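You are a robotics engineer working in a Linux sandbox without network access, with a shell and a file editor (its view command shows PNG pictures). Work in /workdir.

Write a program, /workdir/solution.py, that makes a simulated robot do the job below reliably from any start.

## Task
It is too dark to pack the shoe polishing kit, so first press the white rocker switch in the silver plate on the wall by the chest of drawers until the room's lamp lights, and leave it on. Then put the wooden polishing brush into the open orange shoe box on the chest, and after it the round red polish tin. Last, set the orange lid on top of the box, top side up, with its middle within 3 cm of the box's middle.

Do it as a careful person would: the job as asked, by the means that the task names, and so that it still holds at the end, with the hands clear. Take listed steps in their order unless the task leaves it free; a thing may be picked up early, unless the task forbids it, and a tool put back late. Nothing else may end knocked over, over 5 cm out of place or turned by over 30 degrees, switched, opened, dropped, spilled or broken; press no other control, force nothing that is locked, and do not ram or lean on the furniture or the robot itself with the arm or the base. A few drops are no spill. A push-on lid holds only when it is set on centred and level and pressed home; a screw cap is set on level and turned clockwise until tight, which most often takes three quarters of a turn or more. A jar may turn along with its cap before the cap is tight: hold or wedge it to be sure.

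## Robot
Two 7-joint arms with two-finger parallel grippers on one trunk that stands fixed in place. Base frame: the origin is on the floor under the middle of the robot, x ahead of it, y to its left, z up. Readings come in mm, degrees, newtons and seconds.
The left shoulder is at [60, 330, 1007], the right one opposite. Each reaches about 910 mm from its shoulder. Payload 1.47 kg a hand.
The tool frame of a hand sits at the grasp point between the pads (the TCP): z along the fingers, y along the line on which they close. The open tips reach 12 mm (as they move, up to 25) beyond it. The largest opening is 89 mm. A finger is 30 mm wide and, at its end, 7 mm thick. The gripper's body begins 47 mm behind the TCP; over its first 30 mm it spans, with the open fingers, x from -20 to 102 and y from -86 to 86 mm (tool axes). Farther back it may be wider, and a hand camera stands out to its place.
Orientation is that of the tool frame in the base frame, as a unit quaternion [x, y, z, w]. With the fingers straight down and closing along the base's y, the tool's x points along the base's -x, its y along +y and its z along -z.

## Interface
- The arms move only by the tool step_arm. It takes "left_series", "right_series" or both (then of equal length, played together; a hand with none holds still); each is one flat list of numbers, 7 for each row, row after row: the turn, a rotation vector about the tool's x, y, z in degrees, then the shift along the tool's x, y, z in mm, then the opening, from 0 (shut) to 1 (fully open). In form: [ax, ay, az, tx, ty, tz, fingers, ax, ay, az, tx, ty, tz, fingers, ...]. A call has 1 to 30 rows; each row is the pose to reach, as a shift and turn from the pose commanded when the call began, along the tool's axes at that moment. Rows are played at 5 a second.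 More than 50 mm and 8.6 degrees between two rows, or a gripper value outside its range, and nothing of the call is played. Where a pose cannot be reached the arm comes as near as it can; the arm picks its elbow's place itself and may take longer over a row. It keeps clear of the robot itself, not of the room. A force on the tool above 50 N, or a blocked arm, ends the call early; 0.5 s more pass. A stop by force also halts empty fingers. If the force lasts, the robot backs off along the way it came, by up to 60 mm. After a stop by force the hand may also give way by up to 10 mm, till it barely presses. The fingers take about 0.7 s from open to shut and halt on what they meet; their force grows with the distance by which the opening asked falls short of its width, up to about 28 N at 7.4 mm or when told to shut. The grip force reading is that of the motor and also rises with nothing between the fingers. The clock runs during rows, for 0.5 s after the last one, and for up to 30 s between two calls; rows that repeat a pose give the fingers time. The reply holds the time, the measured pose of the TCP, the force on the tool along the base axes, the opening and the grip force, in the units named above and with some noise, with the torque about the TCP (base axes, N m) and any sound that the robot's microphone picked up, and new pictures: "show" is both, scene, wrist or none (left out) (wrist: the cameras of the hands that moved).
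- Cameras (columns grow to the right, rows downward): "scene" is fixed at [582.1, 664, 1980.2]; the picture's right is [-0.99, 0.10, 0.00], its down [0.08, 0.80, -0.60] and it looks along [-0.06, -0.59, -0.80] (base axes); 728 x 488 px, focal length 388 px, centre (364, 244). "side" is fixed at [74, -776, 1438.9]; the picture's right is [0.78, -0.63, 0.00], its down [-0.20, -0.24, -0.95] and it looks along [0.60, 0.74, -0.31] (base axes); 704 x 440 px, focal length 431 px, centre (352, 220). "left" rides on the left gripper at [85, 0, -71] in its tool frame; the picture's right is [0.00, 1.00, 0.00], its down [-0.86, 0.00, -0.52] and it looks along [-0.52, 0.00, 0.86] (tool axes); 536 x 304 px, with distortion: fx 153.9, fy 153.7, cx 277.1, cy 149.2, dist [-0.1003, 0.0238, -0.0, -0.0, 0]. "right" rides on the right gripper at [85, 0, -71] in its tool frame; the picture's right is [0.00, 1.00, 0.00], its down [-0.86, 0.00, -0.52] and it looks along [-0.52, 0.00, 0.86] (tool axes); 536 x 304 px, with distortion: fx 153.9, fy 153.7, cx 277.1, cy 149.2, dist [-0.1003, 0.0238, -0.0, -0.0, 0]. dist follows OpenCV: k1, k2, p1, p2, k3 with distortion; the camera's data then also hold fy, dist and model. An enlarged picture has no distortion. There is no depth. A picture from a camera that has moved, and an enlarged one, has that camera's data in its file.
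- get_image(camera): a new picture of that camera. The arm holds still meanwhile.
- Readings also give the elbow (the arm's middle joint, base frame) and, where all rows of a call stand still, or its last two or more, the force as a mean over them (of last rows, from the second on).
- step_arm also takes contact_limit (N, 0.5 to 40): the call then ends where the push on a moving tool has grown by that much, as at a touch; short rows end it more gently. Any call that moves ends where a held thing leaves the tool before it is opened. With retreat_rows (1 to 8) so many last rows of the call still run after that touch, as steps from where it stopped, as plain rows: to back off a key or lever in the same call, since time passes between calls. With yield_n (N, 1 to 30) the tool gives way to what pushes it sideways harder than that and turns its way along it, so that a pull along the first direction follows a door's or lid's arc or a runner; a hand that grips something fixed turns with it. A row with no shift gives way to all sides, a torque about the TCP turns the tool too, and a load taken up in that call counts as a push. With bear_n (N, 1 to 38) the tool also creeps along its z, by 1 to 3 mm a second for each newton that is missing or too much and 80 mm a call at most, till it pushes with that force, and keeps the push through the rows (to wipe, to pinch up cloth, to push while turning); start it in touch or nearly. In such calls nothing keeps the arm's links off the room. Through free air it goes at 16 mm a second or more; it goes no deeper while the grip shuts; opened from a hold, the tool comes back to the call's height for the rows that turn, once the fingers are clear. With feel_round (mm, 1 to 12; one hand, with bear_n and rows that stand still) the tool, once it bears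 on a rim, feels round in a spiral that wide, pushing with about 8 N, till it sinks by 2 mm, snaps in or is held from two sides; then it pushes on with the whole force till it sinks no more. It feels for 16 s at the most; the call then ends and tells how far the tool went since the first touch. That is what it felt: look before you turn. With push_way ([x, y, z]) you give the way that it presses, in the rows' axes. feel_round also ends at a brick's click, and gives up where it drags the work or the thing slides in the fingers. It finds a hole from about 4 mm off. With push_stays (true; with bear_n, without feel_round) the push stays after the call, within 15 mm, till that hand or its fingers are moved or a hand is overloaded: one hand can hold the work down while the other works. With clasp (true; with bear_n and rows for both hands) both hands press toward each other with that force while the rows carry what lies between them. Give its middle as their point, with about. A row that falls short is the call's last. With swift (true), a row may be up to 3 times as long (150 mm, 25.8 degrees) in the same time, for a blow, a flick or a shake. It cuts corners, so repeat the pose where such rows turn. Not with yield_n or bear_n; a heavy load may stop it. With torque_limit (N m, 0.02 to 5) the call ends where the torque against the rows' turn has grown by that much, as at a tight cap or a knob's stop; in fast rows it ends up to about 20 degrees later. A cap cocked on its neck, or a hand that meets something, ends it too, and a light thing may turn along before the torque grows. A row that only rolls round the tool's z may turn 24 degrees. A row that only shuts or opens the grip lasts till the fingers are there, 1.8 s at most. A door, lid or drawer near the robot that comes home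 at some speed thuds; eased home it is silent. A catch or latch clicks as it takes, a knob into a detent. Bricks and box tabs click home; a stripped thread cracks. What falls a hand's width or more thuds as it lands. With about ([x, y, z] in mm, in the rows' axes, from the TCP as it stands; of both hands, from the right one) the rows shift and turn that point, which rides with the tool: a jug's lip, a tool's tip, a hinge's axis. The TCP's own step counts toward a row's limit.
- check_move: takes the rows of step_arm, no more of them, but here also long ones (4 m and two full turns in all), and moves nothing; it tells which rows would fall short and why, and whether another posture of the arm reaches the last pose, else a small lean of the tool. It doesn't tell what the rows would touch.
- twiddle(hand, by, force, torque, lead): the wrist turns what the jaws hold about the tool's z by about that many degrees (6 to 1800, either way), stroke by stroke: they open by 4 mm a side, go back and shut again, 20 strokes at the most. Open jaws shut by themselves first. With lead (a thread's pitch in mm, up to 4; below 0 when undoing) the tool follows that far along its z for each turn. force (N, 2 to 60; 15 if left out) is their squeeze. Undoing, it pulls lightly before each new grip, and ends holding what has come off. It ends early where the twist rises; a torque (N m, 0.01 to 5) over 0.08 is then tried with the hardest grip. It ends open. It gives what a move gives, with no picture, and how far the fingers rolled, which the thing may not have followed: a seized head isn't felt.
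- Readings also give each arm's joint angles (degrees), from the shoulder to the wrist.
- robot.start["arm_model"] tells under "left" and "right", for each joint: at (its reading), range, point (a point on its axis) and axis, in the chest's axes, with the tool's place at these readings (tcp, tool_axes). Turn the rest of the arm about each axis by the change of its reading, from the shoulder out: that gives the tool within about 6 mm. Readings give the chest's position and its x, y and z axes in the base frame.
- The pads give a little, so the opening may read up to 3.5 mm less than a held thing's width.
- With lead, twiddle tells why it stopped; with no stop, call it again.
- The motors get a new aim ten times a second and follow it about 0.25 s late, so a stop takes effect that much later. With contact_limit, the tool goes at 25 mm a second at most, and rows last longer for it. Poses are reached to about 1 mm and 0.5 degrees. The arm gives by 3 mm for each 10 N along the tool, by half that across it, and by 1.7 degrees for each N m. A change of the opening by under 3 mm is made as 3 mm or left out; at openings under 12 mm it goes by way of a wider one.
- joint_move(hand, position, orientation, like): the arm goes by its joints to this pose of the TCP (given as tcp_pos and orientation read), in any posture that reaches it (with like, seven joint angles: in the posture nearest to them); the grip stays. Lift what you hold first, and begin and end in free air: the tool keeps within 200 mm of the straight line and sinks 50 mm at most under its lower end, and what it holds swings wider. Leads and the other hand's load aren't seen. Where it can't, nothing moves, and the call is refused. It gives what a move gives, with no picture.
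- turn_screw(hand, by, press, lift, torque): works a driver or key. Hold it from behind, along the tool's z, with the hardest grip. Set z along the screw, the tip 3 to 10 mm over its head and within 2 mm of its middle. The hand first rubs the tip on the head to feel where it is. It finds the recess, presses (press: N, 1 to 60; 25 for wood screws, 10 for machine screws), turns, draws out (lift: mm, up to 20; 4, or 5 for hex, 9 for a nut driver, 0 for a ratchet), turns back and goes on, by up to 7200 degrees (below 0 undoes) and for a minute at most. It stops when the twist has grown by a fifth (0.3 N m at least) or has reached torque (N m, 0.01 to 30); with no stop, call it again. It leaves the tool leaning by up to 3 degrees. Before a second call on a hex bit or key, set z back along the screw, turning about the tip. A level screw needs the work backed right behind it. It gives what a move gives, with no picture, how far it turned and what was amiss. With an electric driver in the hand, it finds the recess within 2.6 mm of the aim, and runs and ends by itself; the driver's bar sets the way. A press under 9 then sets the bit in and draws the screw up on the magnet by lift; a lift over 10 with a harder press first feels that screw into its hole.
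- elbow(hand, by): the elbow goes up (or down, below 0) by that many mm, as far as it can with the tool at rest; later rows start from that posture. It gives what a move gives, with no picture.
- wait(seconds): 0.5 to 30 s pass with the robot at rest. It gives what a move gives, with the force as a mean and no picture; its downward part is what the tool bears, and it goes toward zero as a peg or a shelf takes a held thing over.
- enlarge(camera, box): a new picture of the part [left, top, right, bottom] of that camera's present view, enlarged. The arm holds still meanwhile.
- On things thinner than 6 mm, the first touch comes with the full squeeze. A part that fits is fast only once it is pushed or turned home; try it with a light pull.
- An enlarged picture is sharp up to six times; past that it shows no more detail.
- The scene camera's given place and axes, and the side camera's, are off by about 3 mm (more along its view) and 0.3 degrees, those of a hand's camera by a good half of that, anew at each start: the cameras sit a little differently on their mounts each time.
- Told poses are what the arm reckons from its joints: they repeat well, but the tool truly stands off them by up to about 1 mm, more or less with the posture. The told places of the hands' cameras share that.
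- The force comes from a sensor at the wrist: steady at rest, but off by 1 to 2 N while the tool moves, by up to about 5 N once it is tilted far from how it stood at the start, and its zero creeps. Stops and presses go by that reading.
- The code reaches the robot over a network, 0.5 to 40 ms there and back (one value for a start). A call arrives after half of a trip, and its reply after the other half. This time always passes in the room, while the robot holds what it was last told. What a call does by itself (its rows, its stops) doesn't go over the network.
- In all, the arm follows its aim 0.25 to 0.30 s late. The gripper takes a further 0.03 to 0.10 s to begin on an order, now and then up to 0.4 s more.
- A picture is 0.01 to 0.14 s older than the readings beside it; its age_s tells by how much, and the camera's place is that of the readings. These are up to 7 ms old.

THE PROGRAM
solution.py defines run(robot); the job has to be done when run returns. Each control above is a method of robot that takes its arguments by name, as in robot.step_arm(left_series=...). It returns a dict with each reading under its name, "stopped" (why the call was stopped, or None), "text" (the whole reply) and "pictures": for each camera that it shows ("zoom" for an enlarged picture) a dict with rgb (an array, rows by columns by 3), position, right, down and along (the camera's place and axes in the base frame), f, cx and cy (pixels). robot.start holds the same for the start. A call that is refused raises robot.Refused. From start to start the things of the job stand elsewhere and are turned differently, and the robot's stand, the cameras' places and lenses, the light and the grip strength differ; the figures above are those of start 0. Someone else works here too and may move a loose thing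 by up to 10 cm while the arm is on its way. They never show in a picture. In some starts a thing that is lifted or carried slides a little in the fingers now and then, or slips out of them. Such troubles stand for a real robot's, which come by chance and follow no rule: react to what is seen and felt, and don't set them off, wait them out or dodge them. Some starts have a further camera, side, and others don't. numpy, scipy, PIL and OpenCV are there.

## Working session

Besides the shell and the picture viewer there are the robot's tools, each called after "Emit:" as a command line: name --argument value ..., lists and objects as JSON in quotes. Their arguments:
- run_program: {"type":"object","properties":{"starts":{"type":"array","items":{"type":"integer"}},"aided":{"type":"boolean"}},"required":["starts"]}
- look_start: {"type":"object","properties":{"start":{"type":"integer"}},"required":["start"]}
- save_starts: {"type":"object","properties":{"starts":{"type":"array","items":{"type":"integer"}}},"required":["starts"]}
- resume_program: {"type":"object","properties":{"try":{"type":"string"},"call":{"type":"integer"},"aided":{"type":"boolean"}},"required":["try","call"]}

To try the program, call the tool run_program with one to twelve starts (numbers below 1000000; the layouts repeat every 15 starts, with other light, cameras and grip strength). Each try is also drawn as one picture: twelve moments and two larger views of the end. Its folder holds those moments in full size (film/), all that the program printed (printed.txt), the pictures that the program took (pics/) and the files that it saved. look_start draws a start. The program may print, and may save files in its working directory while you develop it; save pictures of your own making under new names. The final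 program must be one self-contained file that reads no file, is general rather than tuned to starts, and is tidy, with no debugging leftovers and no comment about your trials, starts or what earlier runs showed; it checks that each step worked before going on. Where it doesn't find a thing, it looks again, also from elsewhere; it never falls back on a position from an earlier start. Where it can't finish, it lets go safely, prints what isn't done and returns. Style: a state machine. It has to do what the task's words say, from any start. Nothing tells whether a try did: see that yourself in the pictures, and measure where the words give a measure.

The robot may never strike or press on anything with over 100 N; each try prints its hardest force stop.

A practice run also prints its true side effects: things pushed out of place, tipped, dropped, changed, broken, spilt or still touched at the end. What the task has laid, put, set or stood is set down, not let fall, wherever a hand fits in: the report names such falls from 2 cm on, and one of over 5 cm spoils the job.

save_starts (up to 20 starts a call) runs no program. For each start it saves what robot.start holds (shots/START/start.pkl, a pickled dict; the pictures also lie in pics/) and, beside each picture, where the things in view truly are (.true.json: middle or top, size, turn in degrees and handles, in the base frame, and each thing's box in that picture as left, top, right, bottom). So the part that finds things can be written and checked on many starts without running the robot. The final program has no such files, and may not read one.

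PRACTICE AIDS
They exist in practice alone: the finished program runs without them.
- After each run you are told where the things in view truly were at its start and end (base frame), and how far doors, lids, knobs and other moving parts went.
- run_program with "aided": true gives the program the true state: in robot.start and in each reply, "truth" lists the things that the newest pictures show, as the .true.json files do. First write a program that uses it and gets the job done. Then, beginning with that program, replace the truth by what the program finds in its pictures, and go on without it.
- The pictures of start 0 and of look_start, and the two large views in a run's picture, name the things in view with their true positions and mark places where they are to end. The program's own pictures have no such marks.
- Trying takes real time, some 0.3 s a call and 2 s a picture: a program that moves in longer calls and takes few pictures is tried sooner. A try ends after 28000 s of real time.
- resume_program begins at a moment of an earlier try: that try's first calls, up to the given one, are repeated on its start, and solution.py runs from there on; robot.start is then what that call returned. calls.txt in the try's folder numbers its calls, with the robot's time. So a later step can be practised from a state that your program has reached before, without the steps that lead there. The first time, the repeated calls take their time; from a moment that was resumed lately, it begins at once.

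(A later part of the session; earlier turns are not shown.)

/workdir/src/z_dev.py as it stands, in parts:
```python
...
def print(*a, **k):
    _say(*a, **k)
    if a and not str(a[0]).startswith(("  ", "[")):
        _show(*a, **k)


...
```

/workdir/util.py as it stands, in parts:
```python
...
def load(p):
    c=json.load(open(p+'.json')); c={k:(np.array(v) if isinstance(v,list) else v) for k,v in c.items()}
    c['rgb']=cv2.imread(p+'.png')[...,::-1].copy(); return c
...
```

```bash
cd /workdir && cat src/g_job.py src/z_dev.py
```

```text
# ---------------------------------------------------------------- the job

class Job:
    """The state machine. A state is a method that does one step, checks it and returns the next state."""

    MOST_SETBACKS = 7
    MOST_VISITS = 16
    SEATING_SWEEPS = (8, -13, 13)

    def __init__(self, robot):
        self.room = Room()
        self.arms = Arms(robot, self.room)
        self.lookout = Lookout(self.arms)
        self.goals = [("switch on the lamp", self.find_switch),
                      ("put the brush into the box", self.find_item),
                      ("put the tin into the box", self.find_item),
                      ("set the lid on the box", self.find_lid)]
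        self.items = [BRUSH, TIN]
        self.sweeps = list(self.SEATING_SWEEPS)
        self.visits = Counter()
        self.rocker = None
        self.plan = None

    def run(self):
        state = self.find_switch
        while state is not None:
            self.visits[state] += 1
            if self.visits[state] > self.MOST_VISITS or self.visits[self.recover] > self.MOST_SETBACKS:
                self.let_go()
                break
            try:
                state = state()
            except (Setback, self.arms.robot.Refused) as trouble:
                print(f"Trying to {self.goals[0][0]}: {trouble}.")
                state = self.recover
        print("Not done: " + "; ".join(name for name, _ in self.goals) if self.goals else "The kit is packed.")

    def next_goal(self):
        self.goals.pop(0)
        self.visits.clear()
        return self.goals[0][1] if self.goals else None

    def recover(self):
        for hand in HANDS:
            self.arms.withdraw(hand)
        return self.goals[0][1]

    def let_go(self):
        """Set down what is held, and draw the hands back from whatever they touch."""
        arms = self.arms
        for hand in HANDS:
            try:
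                if hand in arms.loads:
                    drop = self.room.things[arms.loads[hand].kind].bottom - self.room.table + 8
                    arms.settle(hand, arms.pose(hand).shifted(-drop * UP), 3)
                    arms.release(hand, min(arms.width(hand) + 24, FULL_OPENING))
                arms.withdraw(hand)
            except (Setback, arms.robot.Refused) as trouble:
                print(f"Letting go: {trouble}.")

    def choose(self, plans):
        """The best of the plans that the arm can carry out from its present posture, or None."""
        return next((plan for plan in plans[:30] if self.arms.reaches(plan.hand, [plan.approach, plan.pose])), None)

    # ------------------------------------------------------------ the lamp

    def find_switch(self):
        arms = self.arms
        arms.travel("left", Pose(np.array([330.0, 420.0, 1280.0]), attitude(0)))
        arms.grip("right", FULL_OPENING)
        for y, z in ((-330, 1300), (-150, 1300), (-500, 1300), (-250, 1200), (-330, 1400)):
            arms.travel("right", Pose(np.array([420.0, y, z]), attitude(0, 80)))
            picture = arms.picture("right")
            guess, _ = find_rocker([picture], [(x, (y - 400, 1020), (y + 400, 1550)) for x in range(620, 921, 50)])
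            corners = 100 * np.array(list(product([0], (-1, 1), (-1, 1))))
            far = arms.close_up("right", picture, guess + corners)
            guess, score = find_rocker([far], windows_along(far.eye, guess, range(-140, 141, 7)))
            if score > LEAST_ROCKER_SCORE:
                self.room.wall = guess[0]
                arms.travel("right", Pose(guess - 170 * AHEAD, attitude(0, 65)))
                near = arms.close_up("right", arms.picture("right"), guess + corners)
                self.rocker, score = find_rocker([far, near], windows_along(far.eye, guess, range(-30, 31, 2)))
                if score > LEAST_ROCKER_SCORE:
                    return self.press_switch
        raise Setback("the switch is not to be seen")

    def press_switch(self):
        """Press one half of the rocker, then harder, then the other half, until the room gets brighter."""
        arms = self.arms
        viewpoint = arms.pose("right")
        dark = np.median(arms.picture("right").rgb)
        for height, force in ((-20, 6), (-20, 12), (14, 8)):
            touch = Pose(self.rocker + [-29, 0, height], attitude(0, 65))
            arms.grip("right", 0)
            arms.move("right", touch.shifted(-19 * AHEAD))
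            touched = arms.feel("right", touch.shifted(22 * AHEAD), force, step=1.1)
            wall = arms.pose("right").at[0] + 42 if touched else self.rocker[0] + 13
            arms.move("right", viewpoint)
            arms.grip("right", FULL_OPENING)
            if np.median(arms.picture("right").rgb) > 1.4 * dark:
                self.room.wall = wall
                arms.cast.clear()
                return self.next_goal
        raise Setback("the lamp did not light")

    # ------------------------------------------------------------ the brush and the tin

    def find_item(self):
        lookout, room, kind = self.lookout, self.room, self.items[0]
        if self.arms.loads:
            return self.stow_item
        lookout.post(lookout.OVER_LID)
        lookout.find(BOX, lookout.OVER_BOX)
        lookout.find(LID, lookout.OVER_LID)
        if CHEST not in room.things:
            lookout.find(CHEST, lookout.OVER_BOX)
        if room.in_box(lookout.find(kind, lookout.BESIDE_BOX)):
            return self.next_item
        for other in self.items[1:]:
            room.things.pop(other, None)
            block = lookout.sight("right", other, lookout.places(other))
            if block is not None:
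                room.things[other] = block
        return self.reach_item

    def reach_item(self):
        arms, lookout, kind = self.arms, self.lookout, self.items[0]
        for hand in HANDS:
            self.plan = self.choose(packing_plans(self.room, kind, hand))
            if self.plan is not None:
                lookout.post(lookout.OVER_LID if hand == "right" else lookout.BESIDE_BOX)
                arms.travel(hand, self.plan.approach)
                arms.grip(hand, self.plan.width)
                return self.take_item
        raise Setback(f"there is no clear way to take the {kind.name}")

    def take_item(self):
        """Go down on the thing, looking again on the way, and lift it above the box's rim."""
        arms, lookout, things = self.arms, self.lookout, self.room.things
        kind, hand = self.items[0], self.plan.hand
        hold = things[kind].pose.inverse() @ self.plan.pose
        if lookout.has_moved(OTHER[hand], BOX, 12):
            return self.reach_item
        for height in (45, 0):
            if lookout.has_moved(hand, kind, 7):
                arms.withdraw(hand)
                return self.reach_item
            goal = (things[kind].pose @ hold).shifted(height * UP)
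            if arms.settle(hand, goal, 4) and arms.pose(hand).at[2] > goal.at[2] + 4:
                raise Setback(f"the fingers touched something on their way to the {kind.name}")
        arms.grip(hand, 0)
        if not -12 < arms.width(hand) - kind.size[1] < 8:
            arms.grip(hand, self.plan.width)
            raise Setback(f"the fingers missed the {kind.name}")
        arms.hold(hand, kind)
        arms.move(hand, arms.pose(hand).at_height(self.plan.approach.at[2]), 25)
        return self.stow_item

    def stow_item(self):
        arms, lookout, kind, hand = self.arms, self.lookout, self.items[0], self.plan.hand
        if lookout.look_again(hand, kind, 4) is not None:
            arms.hold(hand, kind)
        berth = self.choose(berths(self.room, kind, hand, arms.loads[hand].block.pose.inverse()))
        if berth is None:
            raise Setback(f"there is no clear way to put the {kind.name} down")
        arms.travel(hand, berth.approach)
        if lookout.has_moved(OTHER[hand], BOX, 10):
            return self.stow_item
        touched = arms.settle(hand, berth.pose.shifted(-14 * UP), 3)
        if touched and arms.pose(hand).at[2] > berth.pose.at[2] + 30:
            raise Setback(f"the {kind.name} met something on its way into the box")
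        arms.release(hand, berth.width)
        arms.move(hand, berth.approach, 25)
        return self.check_item

    def check_item(self):
        block = self.lookout.find(self.items[0], self.lookout.OVER_BOX)
        return self.next_item if self.room.in_box(block) else self.find_item

    def next_item(self):
        self.items.pop(0)
        return self.next_goal

    # ------------------------------------------------------------ the lid

    def find_lid(self):
        """Look where the lid is, and go on with the step that it needs there."""
        lookout, room = self.lookout, self.room
        if self.arms.loads:
            return self.lay_lid
        lookout.post(lookout.OVER_LID)
        lookout.post(lookout.OVER_BOX)
        rim = room.things[BOX].top
        lid = lookout.find(LID, lookout.OVER_BOX if room.things[LID].top > rim else lookout.OVER_LID)
        if lid.top < rim:
            lookout.find(BOX, lookout.OVER_BOX)
            lookout.look_again(lookout.post(lookout.OVER_LID), BOX, 12)
            return self.make_room if room.wall_gap(room.things[BOX]) < 20 else self.reach_lid
        if lid.top < rim + SEATED_RISE + 1:
            return self.next_goal
        lookout.look_again(lookout.post(lookout.OVER_LID), LID, 12)
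        lookout.measure_covered_box()
        return self.clasp_lid

    def make_room(self):
        """Draw the box off the wall, far enough for the lid's skirt to pass between them."""
        arms, box = self.arms, self.room.things[BOX]
        pull = 26 - self.room.wall_gap(box)
        frame = Pose.level(*box.at[:2], box.top, wrap(box.pose.yaw, 180))
        inside = frame @ Pose(np.array([CARD + 16 + 10 - box.size[0] / 2, 0, -8]), attitude(0))
        arms.travel("right", inside.shifted(50 * UP))
        if arms.settle("right", inside, 3):
            raise Setback("the fingers touched the box's rim")
        arms.move("right", inside.shifted(-(10 + pull) * frame.axes[:, 0]), 4)
        arms.move("right", arms.pose("right").shifted(6 * frame.axes[:, 0]))
        arms.move("right", arms.pose("right").shifted(60 * UP))
        return self.find_lid

    def reach_lid(self):
        arms, lookout = self.arms, self.lookout
        self.plan = self.choose(lid_plans(self.room))
        if self.plan is None:
            return self.drag_lid
        lookout.post(lookout.OVER_BOX)
        arms.grip("left", self.plan.width)
        arms.travel("left", self.plan.approach.shifted(90 * UP))
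        return self.pinch_lid

    def drag_lid(self):
        """Slide the lid along under the fingertips until one end stands out over the chest, clear of the bench."""
        arms, room = self.arms, self.room
        lid = room.things[LID]
        shift = np.array([min(0, room.wall_gap(lid) - 90), room.chest_end + 48 - lid.corners[:, 1].max(), 0])
        if lid.top > room.things[BOX].top or np.linalg.norm(shift) < 8:
            raise Setback("there is no clear way to take the lid")
        touch = Pose(lid.at, attitude(0, 20)).at_height(lid.top + 16)
        arms.travel("left", touch.shifted(25 * UP))
        if not arms.settle("left", touch.shifted(-12 * UP), 3):
            raise Setback("the fingers did not come to the lid")
        arms.follow("left", arms.route("left", [arms.pose("left").shifted(shift)], 5), bear_n=6)
        arms.withdraw("left")
        return self.find_lid

    def pinch_lid(self):
        """Take the lid by its free end and lift it above the box's rim."""
        arms, lookout, plan = self.arms, self.lookout, self.plan
        for goal in (plan.approach, plan.pose):
            if lookout.has_moved("right", LID, 12):
                arms.withdraw("left")
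                return self.find_lid
            if arms.settle("left", goal, 4) and not arms.pose("left").is_near(goal, 4, 3):
                raise Setback("the hand touched something on its way round the lid")
        arms.grip("left", 0)
        if abs(arms.width("left") - LID.size[2]) > 6:
            arms.grip("left", plan.width)
            raise Setback("the fingers missed the lid")
        arms.hold("left", LID)
        arms.move("left", arms.pose("left").at_height(self.room.things[BOX].top + 42), 25)
        lookout.look_again("right", BOX, 10)
        return self.lay_lid

    def lay_lid(self):
        """Lay the lid askew on the rim; one hand alone cannot seat it, as its lower finger is in the way."""
        arms, room = self.arms, self.room
        rest = self.choose(rests(room, arms.loads["left"].block.pose.inverse(), askew_places(room)))
        if rest is None:
            raise Setback("there is no clear way to lay the lid on the box")
        arms.travel("left", rest.approach)
        if self.lookout.look_again("right", LID, 14) is False:
            arms.hold("left", LID)
            return self.lay_lid
        if not arms.settle("left", rest.pose.shifted(-14 * UP), 2.5, step=3):
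            raise Setback("the lid did not come to lie on the rim")
        arms.release("left", rest.width)
        arms.move("left", back_off(arms.pose("left"), room.things[LID]), 20)
        return self.find_lid

    def clasp_lid(self):
        """Bring the flats of the fingers of both hands against the lid's long sides."""
        arms = self.arms
        holds, comfort = clasp(self.room.things[BOX], self.room.things[LID])
        if not np.isfinite(comfort):
            return self.reach_lid
        across = unit(holds["left"].at - holds["right"].at)

        def beside(hand, gap, rise=0):
            return holds[hand].shifted(SIDE[hand] * gap * across + rise * UP)

        for hand in HANDS:
            arms.travel(hand, beside(hand, 28, 25))
        for hand in HANDS:
            if arms.settle(hand, beside(hand, 12), 3) and not arms.pose(hand).is_near(beside(hand, 12), 3, 3):
                raise Setback("the fingers touched something beside the lid")
        arms.play({hand: [beside(hand, gap) for gap in (8, 5, 2, 2)] for hand in HANDS})
        return self.seat_lid

    def seat_lid(self):
        """Turn the lid square to the box, hook one corner over the rim, draw it tight, level it and let it down."""
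        arms = self.arms
        sweep = self.sweeps.pop(0)
        try:
            arms.carry([arms.clasped()] * 5)
            if abs(np.linalg.norm(arms.pose("left").at - arms.pose("right").at) - LID.size[1] - 30) > 8:
                raise Setback("the hands did not get hold of the lid")
            for frames in seating(self.room.things[BOX], arms.clasped(), sweep):
                if arms.carry(frames):
                    raise Setback("the lid was held up on its way")
        finally:
            frame = arms.clasped()
            sinks = np.arange(2, frame.at[2] - self.room.things[BOX].top + 22, 2)
            arms.carry([frame.shifted(-sink * UP) for sink in sinks], contact_limit=4)
            arms.play({hand: [arms.pose(hand).shifted(SIDE[hand] * gap * frame.axes[:, 1] + rise * UP)
                              for gap, rise in ((6, 0), (14, 0), (24, 20), (34, 45))] for hand in HANDS})
        self.room.things[LID] = LID.block(*frame.at[:2], self.room.things[BOX].top + SEATED_RISE, frame.yaw)
        return self.find_lid


def run(robot):
    Job(robot).run()


# ================================================================ development only
import builtins as _b, time as _time
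_log = open("log.txt", "w")
_n = [0]
_show = _b.print


def _say(*a, **k):
    _show(*a, file=_log, flush=True, **k)


def print(*a, **k):
    _say(*a, **k)
    if a and not str(a[0]).startswith(("  ", "[")):
        _show(*a, **k)


def _r(v, d=1):
    return np.round(np.asarray(v, float), d).tolist()


_call = Arms.call


def _logged_call(self, name, **arguments):
    reply = _call(self, name, **arguments)
    _n[0] += 1
    if name == "get_image":
        _say("   median", np.median(reply["pictures"][arguments["camera"]]["rgb"]), "truth:", *[
            f"{t['name'].split()[-1]} {t.get('centre')} {t.get('yaw')};" for t in reply.get("truth", []) if "switch" not in t["name"]], end=" ")
    if name in ("step_arm", "joint_move", "elbow", "wait"):
        hands = [h for h in HANDS if h + "_series" in arguments] or [arguments.get("hand", "right")]
        opts = {k: v for k, v in arguments.items() if k in ("contact_limit", "bear_n")}
        _say(f"#{_n[0]} t={reply['time_s']:.0f} {name}", opts or "", *[
            f"| {h[0]} n={len(arguments.get(h + '_series', [])) // 7} {_r(self.pose(h).at)} {_r(attitude_angles(self.pose(h).axes), 0)} w={self.width(h)} F={_r(self.force(h))} q={_r(self.readings[h + '_joint angles'], 0)}"
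            for h in hands], (reply["stopped"] or "")[:75], reply.get("heard", "") or "")
    elif name == "check_move":
        if "fall short" in reply["text"]:
            _say(f"#{_n[0]} check", reply["text"][:260].replace("\n", " "))
    else:
        _say(f"#{_n[0]} {name}", arguments)
    return reply


Arms.call = _logged_call


def _describe(v):
    if isinstance(v, Block):
        return f"<{_r(v.at)} yaw {v.pose.yaw:.1f}>"
    if isinstance(v, Kind):
        return v.name
    if isinstance(v, Plan):
        return f"<plan {v.hand} {_r(v.pose.at)} {_r(attitude_angles(v.pose.axes), 0)} w={v.width} m={v.merit:.1f}>"
    if isinstance(v, (tuple, list)):
        return "(" + ", ".join(_describe(x) for x in v[:4]) + ")"
    if isinstance(v, (float, np.floating)):
        return f"{v:.3f}"
    if isinstance(v, np.ndarray):
        return str(_r(v))
    if isinstance(v, (str, bool, int, np.bool_)) or v is None:
        return str(v)
    return getattr(v, "__name__", type(v).__name__)


def _trace(owner, name):
    plain = owner[name] if isinstance(owner, dict) else getattr(owner, name)

    def traced(*a, **k):
        t = _time.process_time()
        result = plain(*a, **k)
        _say("  >", name, *[_describe(x) for x in a if isinstance(x, (str, Kind))], "->", _describe(result), f"[{_time.process_time() - t:.1f}s]")
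        return result
    traced.__name__ = name
    if isinstance(owner, dict):
        owner[name] = traced
    else:
        setattr(owner, name, traced)


for _name in ("search", "refine", "find_rocker"):
    _trace(globals(), _name)
for _name, _f in list(vars(Job).items()):
    if callable(_f) and not _name.startswith("_") and _name not in ("run",):
        _trace(Job, _name)
for _name in ("find", "look_again", "measure_covered_box"):
    _trace(Lookout, _name)
```

```bash
cd /workdir && python - <<'E'
import pickle, numpy as np, json
s=pickle.load(open('shots/0/start.pkl','rb'))
print(s.keys())
print(json.dumps(s['arm_model'],default=lambda a:np.round(a,4).tolist()))
print(s['right_joint angles'], s['right_tcp_pos'], s['right_orientation'], s['chest position'], s['chest axes'])
E
ls runs | tail -30; ls dev; cat dev/tp.py; cat dev/x_droop.py; cat dev/x_lid.py
```

```text
dict_keys(['stopped', 'text', 'time_s', 'left_tcp_pos', 'left_orientation', 'left_force', 'left_ft_torque', 'left_grip_width', 'left_finger_force', 'left_joint angles', 'left_elbow', 'right_tcp_pos', 'right_orientation', 'right_force', 'right_ft_torque', 'right_grip_width', 'right_finger_force', 'right_joint angles', 'right_elbow', 'chest position', 'chest axes', 'pictures', 'arm_model'])
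{"left": {"at": [26.93, 1.9, 16.81, 43.32, -0.77, 134.79, -136.42], "range": [[-175.0, 175.0], [-116.0, 118.0], [-175.0, 175.0], [-3.0, 181.0], [-175.0, 175.0], [-95.0, 178.0], [-175.0, 175.0]], "point": [[60.0, 330.0, 0.0], [60.0, 330.0, 0.0], [68.7, 325.6, 292.8], [106.6, 289.3, 291.2], [244.5, 161.3, 587.7], [244.5, 161.3, 587.7], [300.0, 109.2, 490.8]], "axis": [[0.0, 0.0, -1.0], [0.4529, 0.8915, 0.0], [-0.0296, 0.015, -0.9994], [0.6913, 0.7226, -0.0096], [-0.5169, 0.4851, -0.7053], [0.6844, 0.7291, -0.0001], [-0.0008, 0.0009, 1.0]], "slides": [false, false, false, false, false, false, false], "tcp": [300.1, 109.1, 341.0], "tool_axes": [[-1.0, -0.0067, -0.0008], [-0.0067, 1.0, -0.0009], [0.0008, -0.0009, -1.0]]}, "right": {"at": [53.29, -16.17, -10.46, 62.3, -4.01, 133.54, -139.58], "range": [[-175.0, 175.0], [-116.0, 118.0], [-175.0, 175.0], [-3.0, 181.0], [-175.0, 175.0], [-95.0, 178.0], [-175.0, 175.0]], "point": [[60.0, -330.0, 0.0], [60.0, -330.0, 0.0], [11.2, -395.4, 281.4], [48.5, -361.3, 295.8], [200.3, -238.9, 587.8], [200.3, -238.9, 587.8], [258.2, -189.5, 490.8]], "axis": [[0.0, 0.0, 1.0], [-0.8016, 0.5978, 0.0], [-0.1665, -0.2232, 0.9605], [-0.6841, 0.7276, 0.0505], [0.5513, 0.4705, 0.689], [-0.6491, 0.7607, -0.0001], [0.0002, 0.0, -1.0]], "slides": [false, false, false, false, false, false, false], "tcp": [258.2, -189.6, 341.0], "tool_axes": [[-1.0, -0.0009, -0.0002], [-0.0009, 1.0, 0.0], [0.0002, 0.0, -1.0]]}}
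[53.3, -16.2, -10.5, 62.3, -4.0, 133.5, -139.6] [258.3, -189.6, 1348.1] [-0.001, 1.0, 0.0, 0.0] [0.0, 0.1, 1007.1] [[1.0, 0.0, 0.0], [0.0, 1.0, 0.0], [0.0, 0.0, 1.0]]
011_start11
011_start12
011_start2
011_start3
011_start5
011_start6
011_start7
011_start8
011_start9
012_start7
013_start7
014_start7
015_start7
016_start0
016_start1
016_start2
016_start3
016_start4
016_start5
017_start2
018_start2
019_start1
020_start1
021_start0
021_start1
021_start10
021_start2
021_start3
021_start9
022_start0
base.py
col.py
dat.py
e1.py
e2.py
e3.py
e4.py
e5.py
e6.py
e7.py
kin.py
lib.py
t1.py
tp.py
ts.py
tv.py
vv.py
x_droop.py
x_lid.py
x_look.py
x_probe.py
import sys,time,json,glob; sys.path.insert(0,'dev')
from lib import *
np.set_printoptions(suppress=True,precision=0,linewidth=200)
NAMES={BOX:'shoe box',LID:'box lid',BRUSH:'black polishing brush',TIN:'sealed shoe polish tin'}
def layout(i):
    th={}
    for f in glob.glob(f'/workdir/shots/{i}/pics/*.true.json'):
        for t in json.load(open(f))['things']: th[t['name']]=t
    sw=th['light switch rocker']['centre']; r=Room(sw[0]+13)
    r.things[CHEST]=CHEST.block(r.wall-15-206.5,sw[1]+425,860,0)
    for k,n in NAMES.items(): r.things[k]=k.block(*th[n]['centre'][:2],860+k.size[2],wrap(th[n]['yaw'],180))
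    return r
if __name__=='__main__':
  for i in range(15):
    r=layout(i); print('==',i)
    for k in (BRUSH,TIN):
        t0=time.time(); P=packing_plans(r,k,'right'); t1=time.time()
        if not P: print(k.name,'NONE'); continue
        g=P[0]; hold=r.things[k].pose.inverse()@g.pose; b=berths(r,k,g.hand,hold)[0]
        f1=clearance(g.pose.place(gripper_points(round(g.width))),r.obstacles([k]))
        r.things[k]=replace(r.things[k],pose=b.pose@hold.inverse())
        f2=clearance(b.pose.place(gripper_points(round(b.width))),r.obstacles([k],True))
        print(k.name,g.hand,g.pose.at,attitude_angles(g.pose.axes),'free %.0f w %d'%(f1,g.width),'->',r.things[BOX].pose.local(r.things[k].at)[:2],attitude_angles(b.pose.axes),'free %.0f merit %.1f %.1f'%(f2,g.merit,b.merit),'%.1fs'%(t1-t0))
    box=r.things[BOX]; gap=r.wall-box.corners[:,0].max()
    if gap<20: r.things[BOX]=replace(box,pose=box.pose.shifted((gap-26)*AHEAD))
    t0=time.time(); P=lid_plans(r); t1=time.time()
    if not P: print('lid NONE',len(pinches(r))); continue
    g=P[0]; hold=r.things[LID].pose.inverse()@g.pose; b=rests(r,hold,askew_places(r))[0]; L=replace(r.things[LID],pose=b.pose@hold.inverse())
    print('lid gap %.0f'%gap,hold.at,'dir %.0f'%g.pose.yaw,'-> skew %.0f'%wrap(L.pose.yaw-box.pose.yaw,180),L.at-r.things[BOX].at,'clasp %.1f'%clasp(r.things[BOX],L)[1],round(clasp(r.things[BOX],L)[0]['left'].yaw),'merit %.1f %.1f'%(g.merit,b.merit),'%.1fs'%(t1-t0))


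def run(robot):
    job = Job(robot)
    arms = job.arms
    arms.order["left"] = 66
    lid = LID.block(622, 320, 896, 90)
    for aside, depth, slant in ((60, 2, 60), (60, 2, 60), (60, 8, 60), (90, 2, 60), (75, 2, 50), (0, 2, 0), (60, 2, 60)):
        truth = [t for t in robot.get_image(camera="scene")["truth"] if "lid" in t["name"]][0]
        lid = LID.block(*truth["centre"][:2], 896, truth["yaw"])
        pose = Pose(lid.pose.place([159.5 - depth, aside, 2]), attitude(lid.pose.yaw - 90 + slant, 0, -90))
        if slant == 0:
            continue
        arms.move("left", back_off(pose, lid))
        arms.feel("left", pose, 6)
        arms.grip("left", 0)
        out = [arms.width("left"), arms.readings["left_finger_force"]]
        for rise in (10, 60, 140):
            arms.move("left", pose.shifted(rise * UP), 25)
            truth = [t for t in robot.get_image(camera="scene")["truth"] if "lid" in t["name"]][0]
            out += [(rise, arms.width("left"), truth["centre"][2], truth["tilt"], arms.readings["left_ft_torque"])]
        _show(aside, depth, slant, *out)
        arms.move("left", pose, 25)
        arms.grip("left", 66)
        arms.move("left", back_off(pose, lid))


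def run(robot):
    job = Job(robot)
    job.room.wall = WALL
    job.goals = job.goals[3:]
    job.TRIES = 1
    job.run()
```

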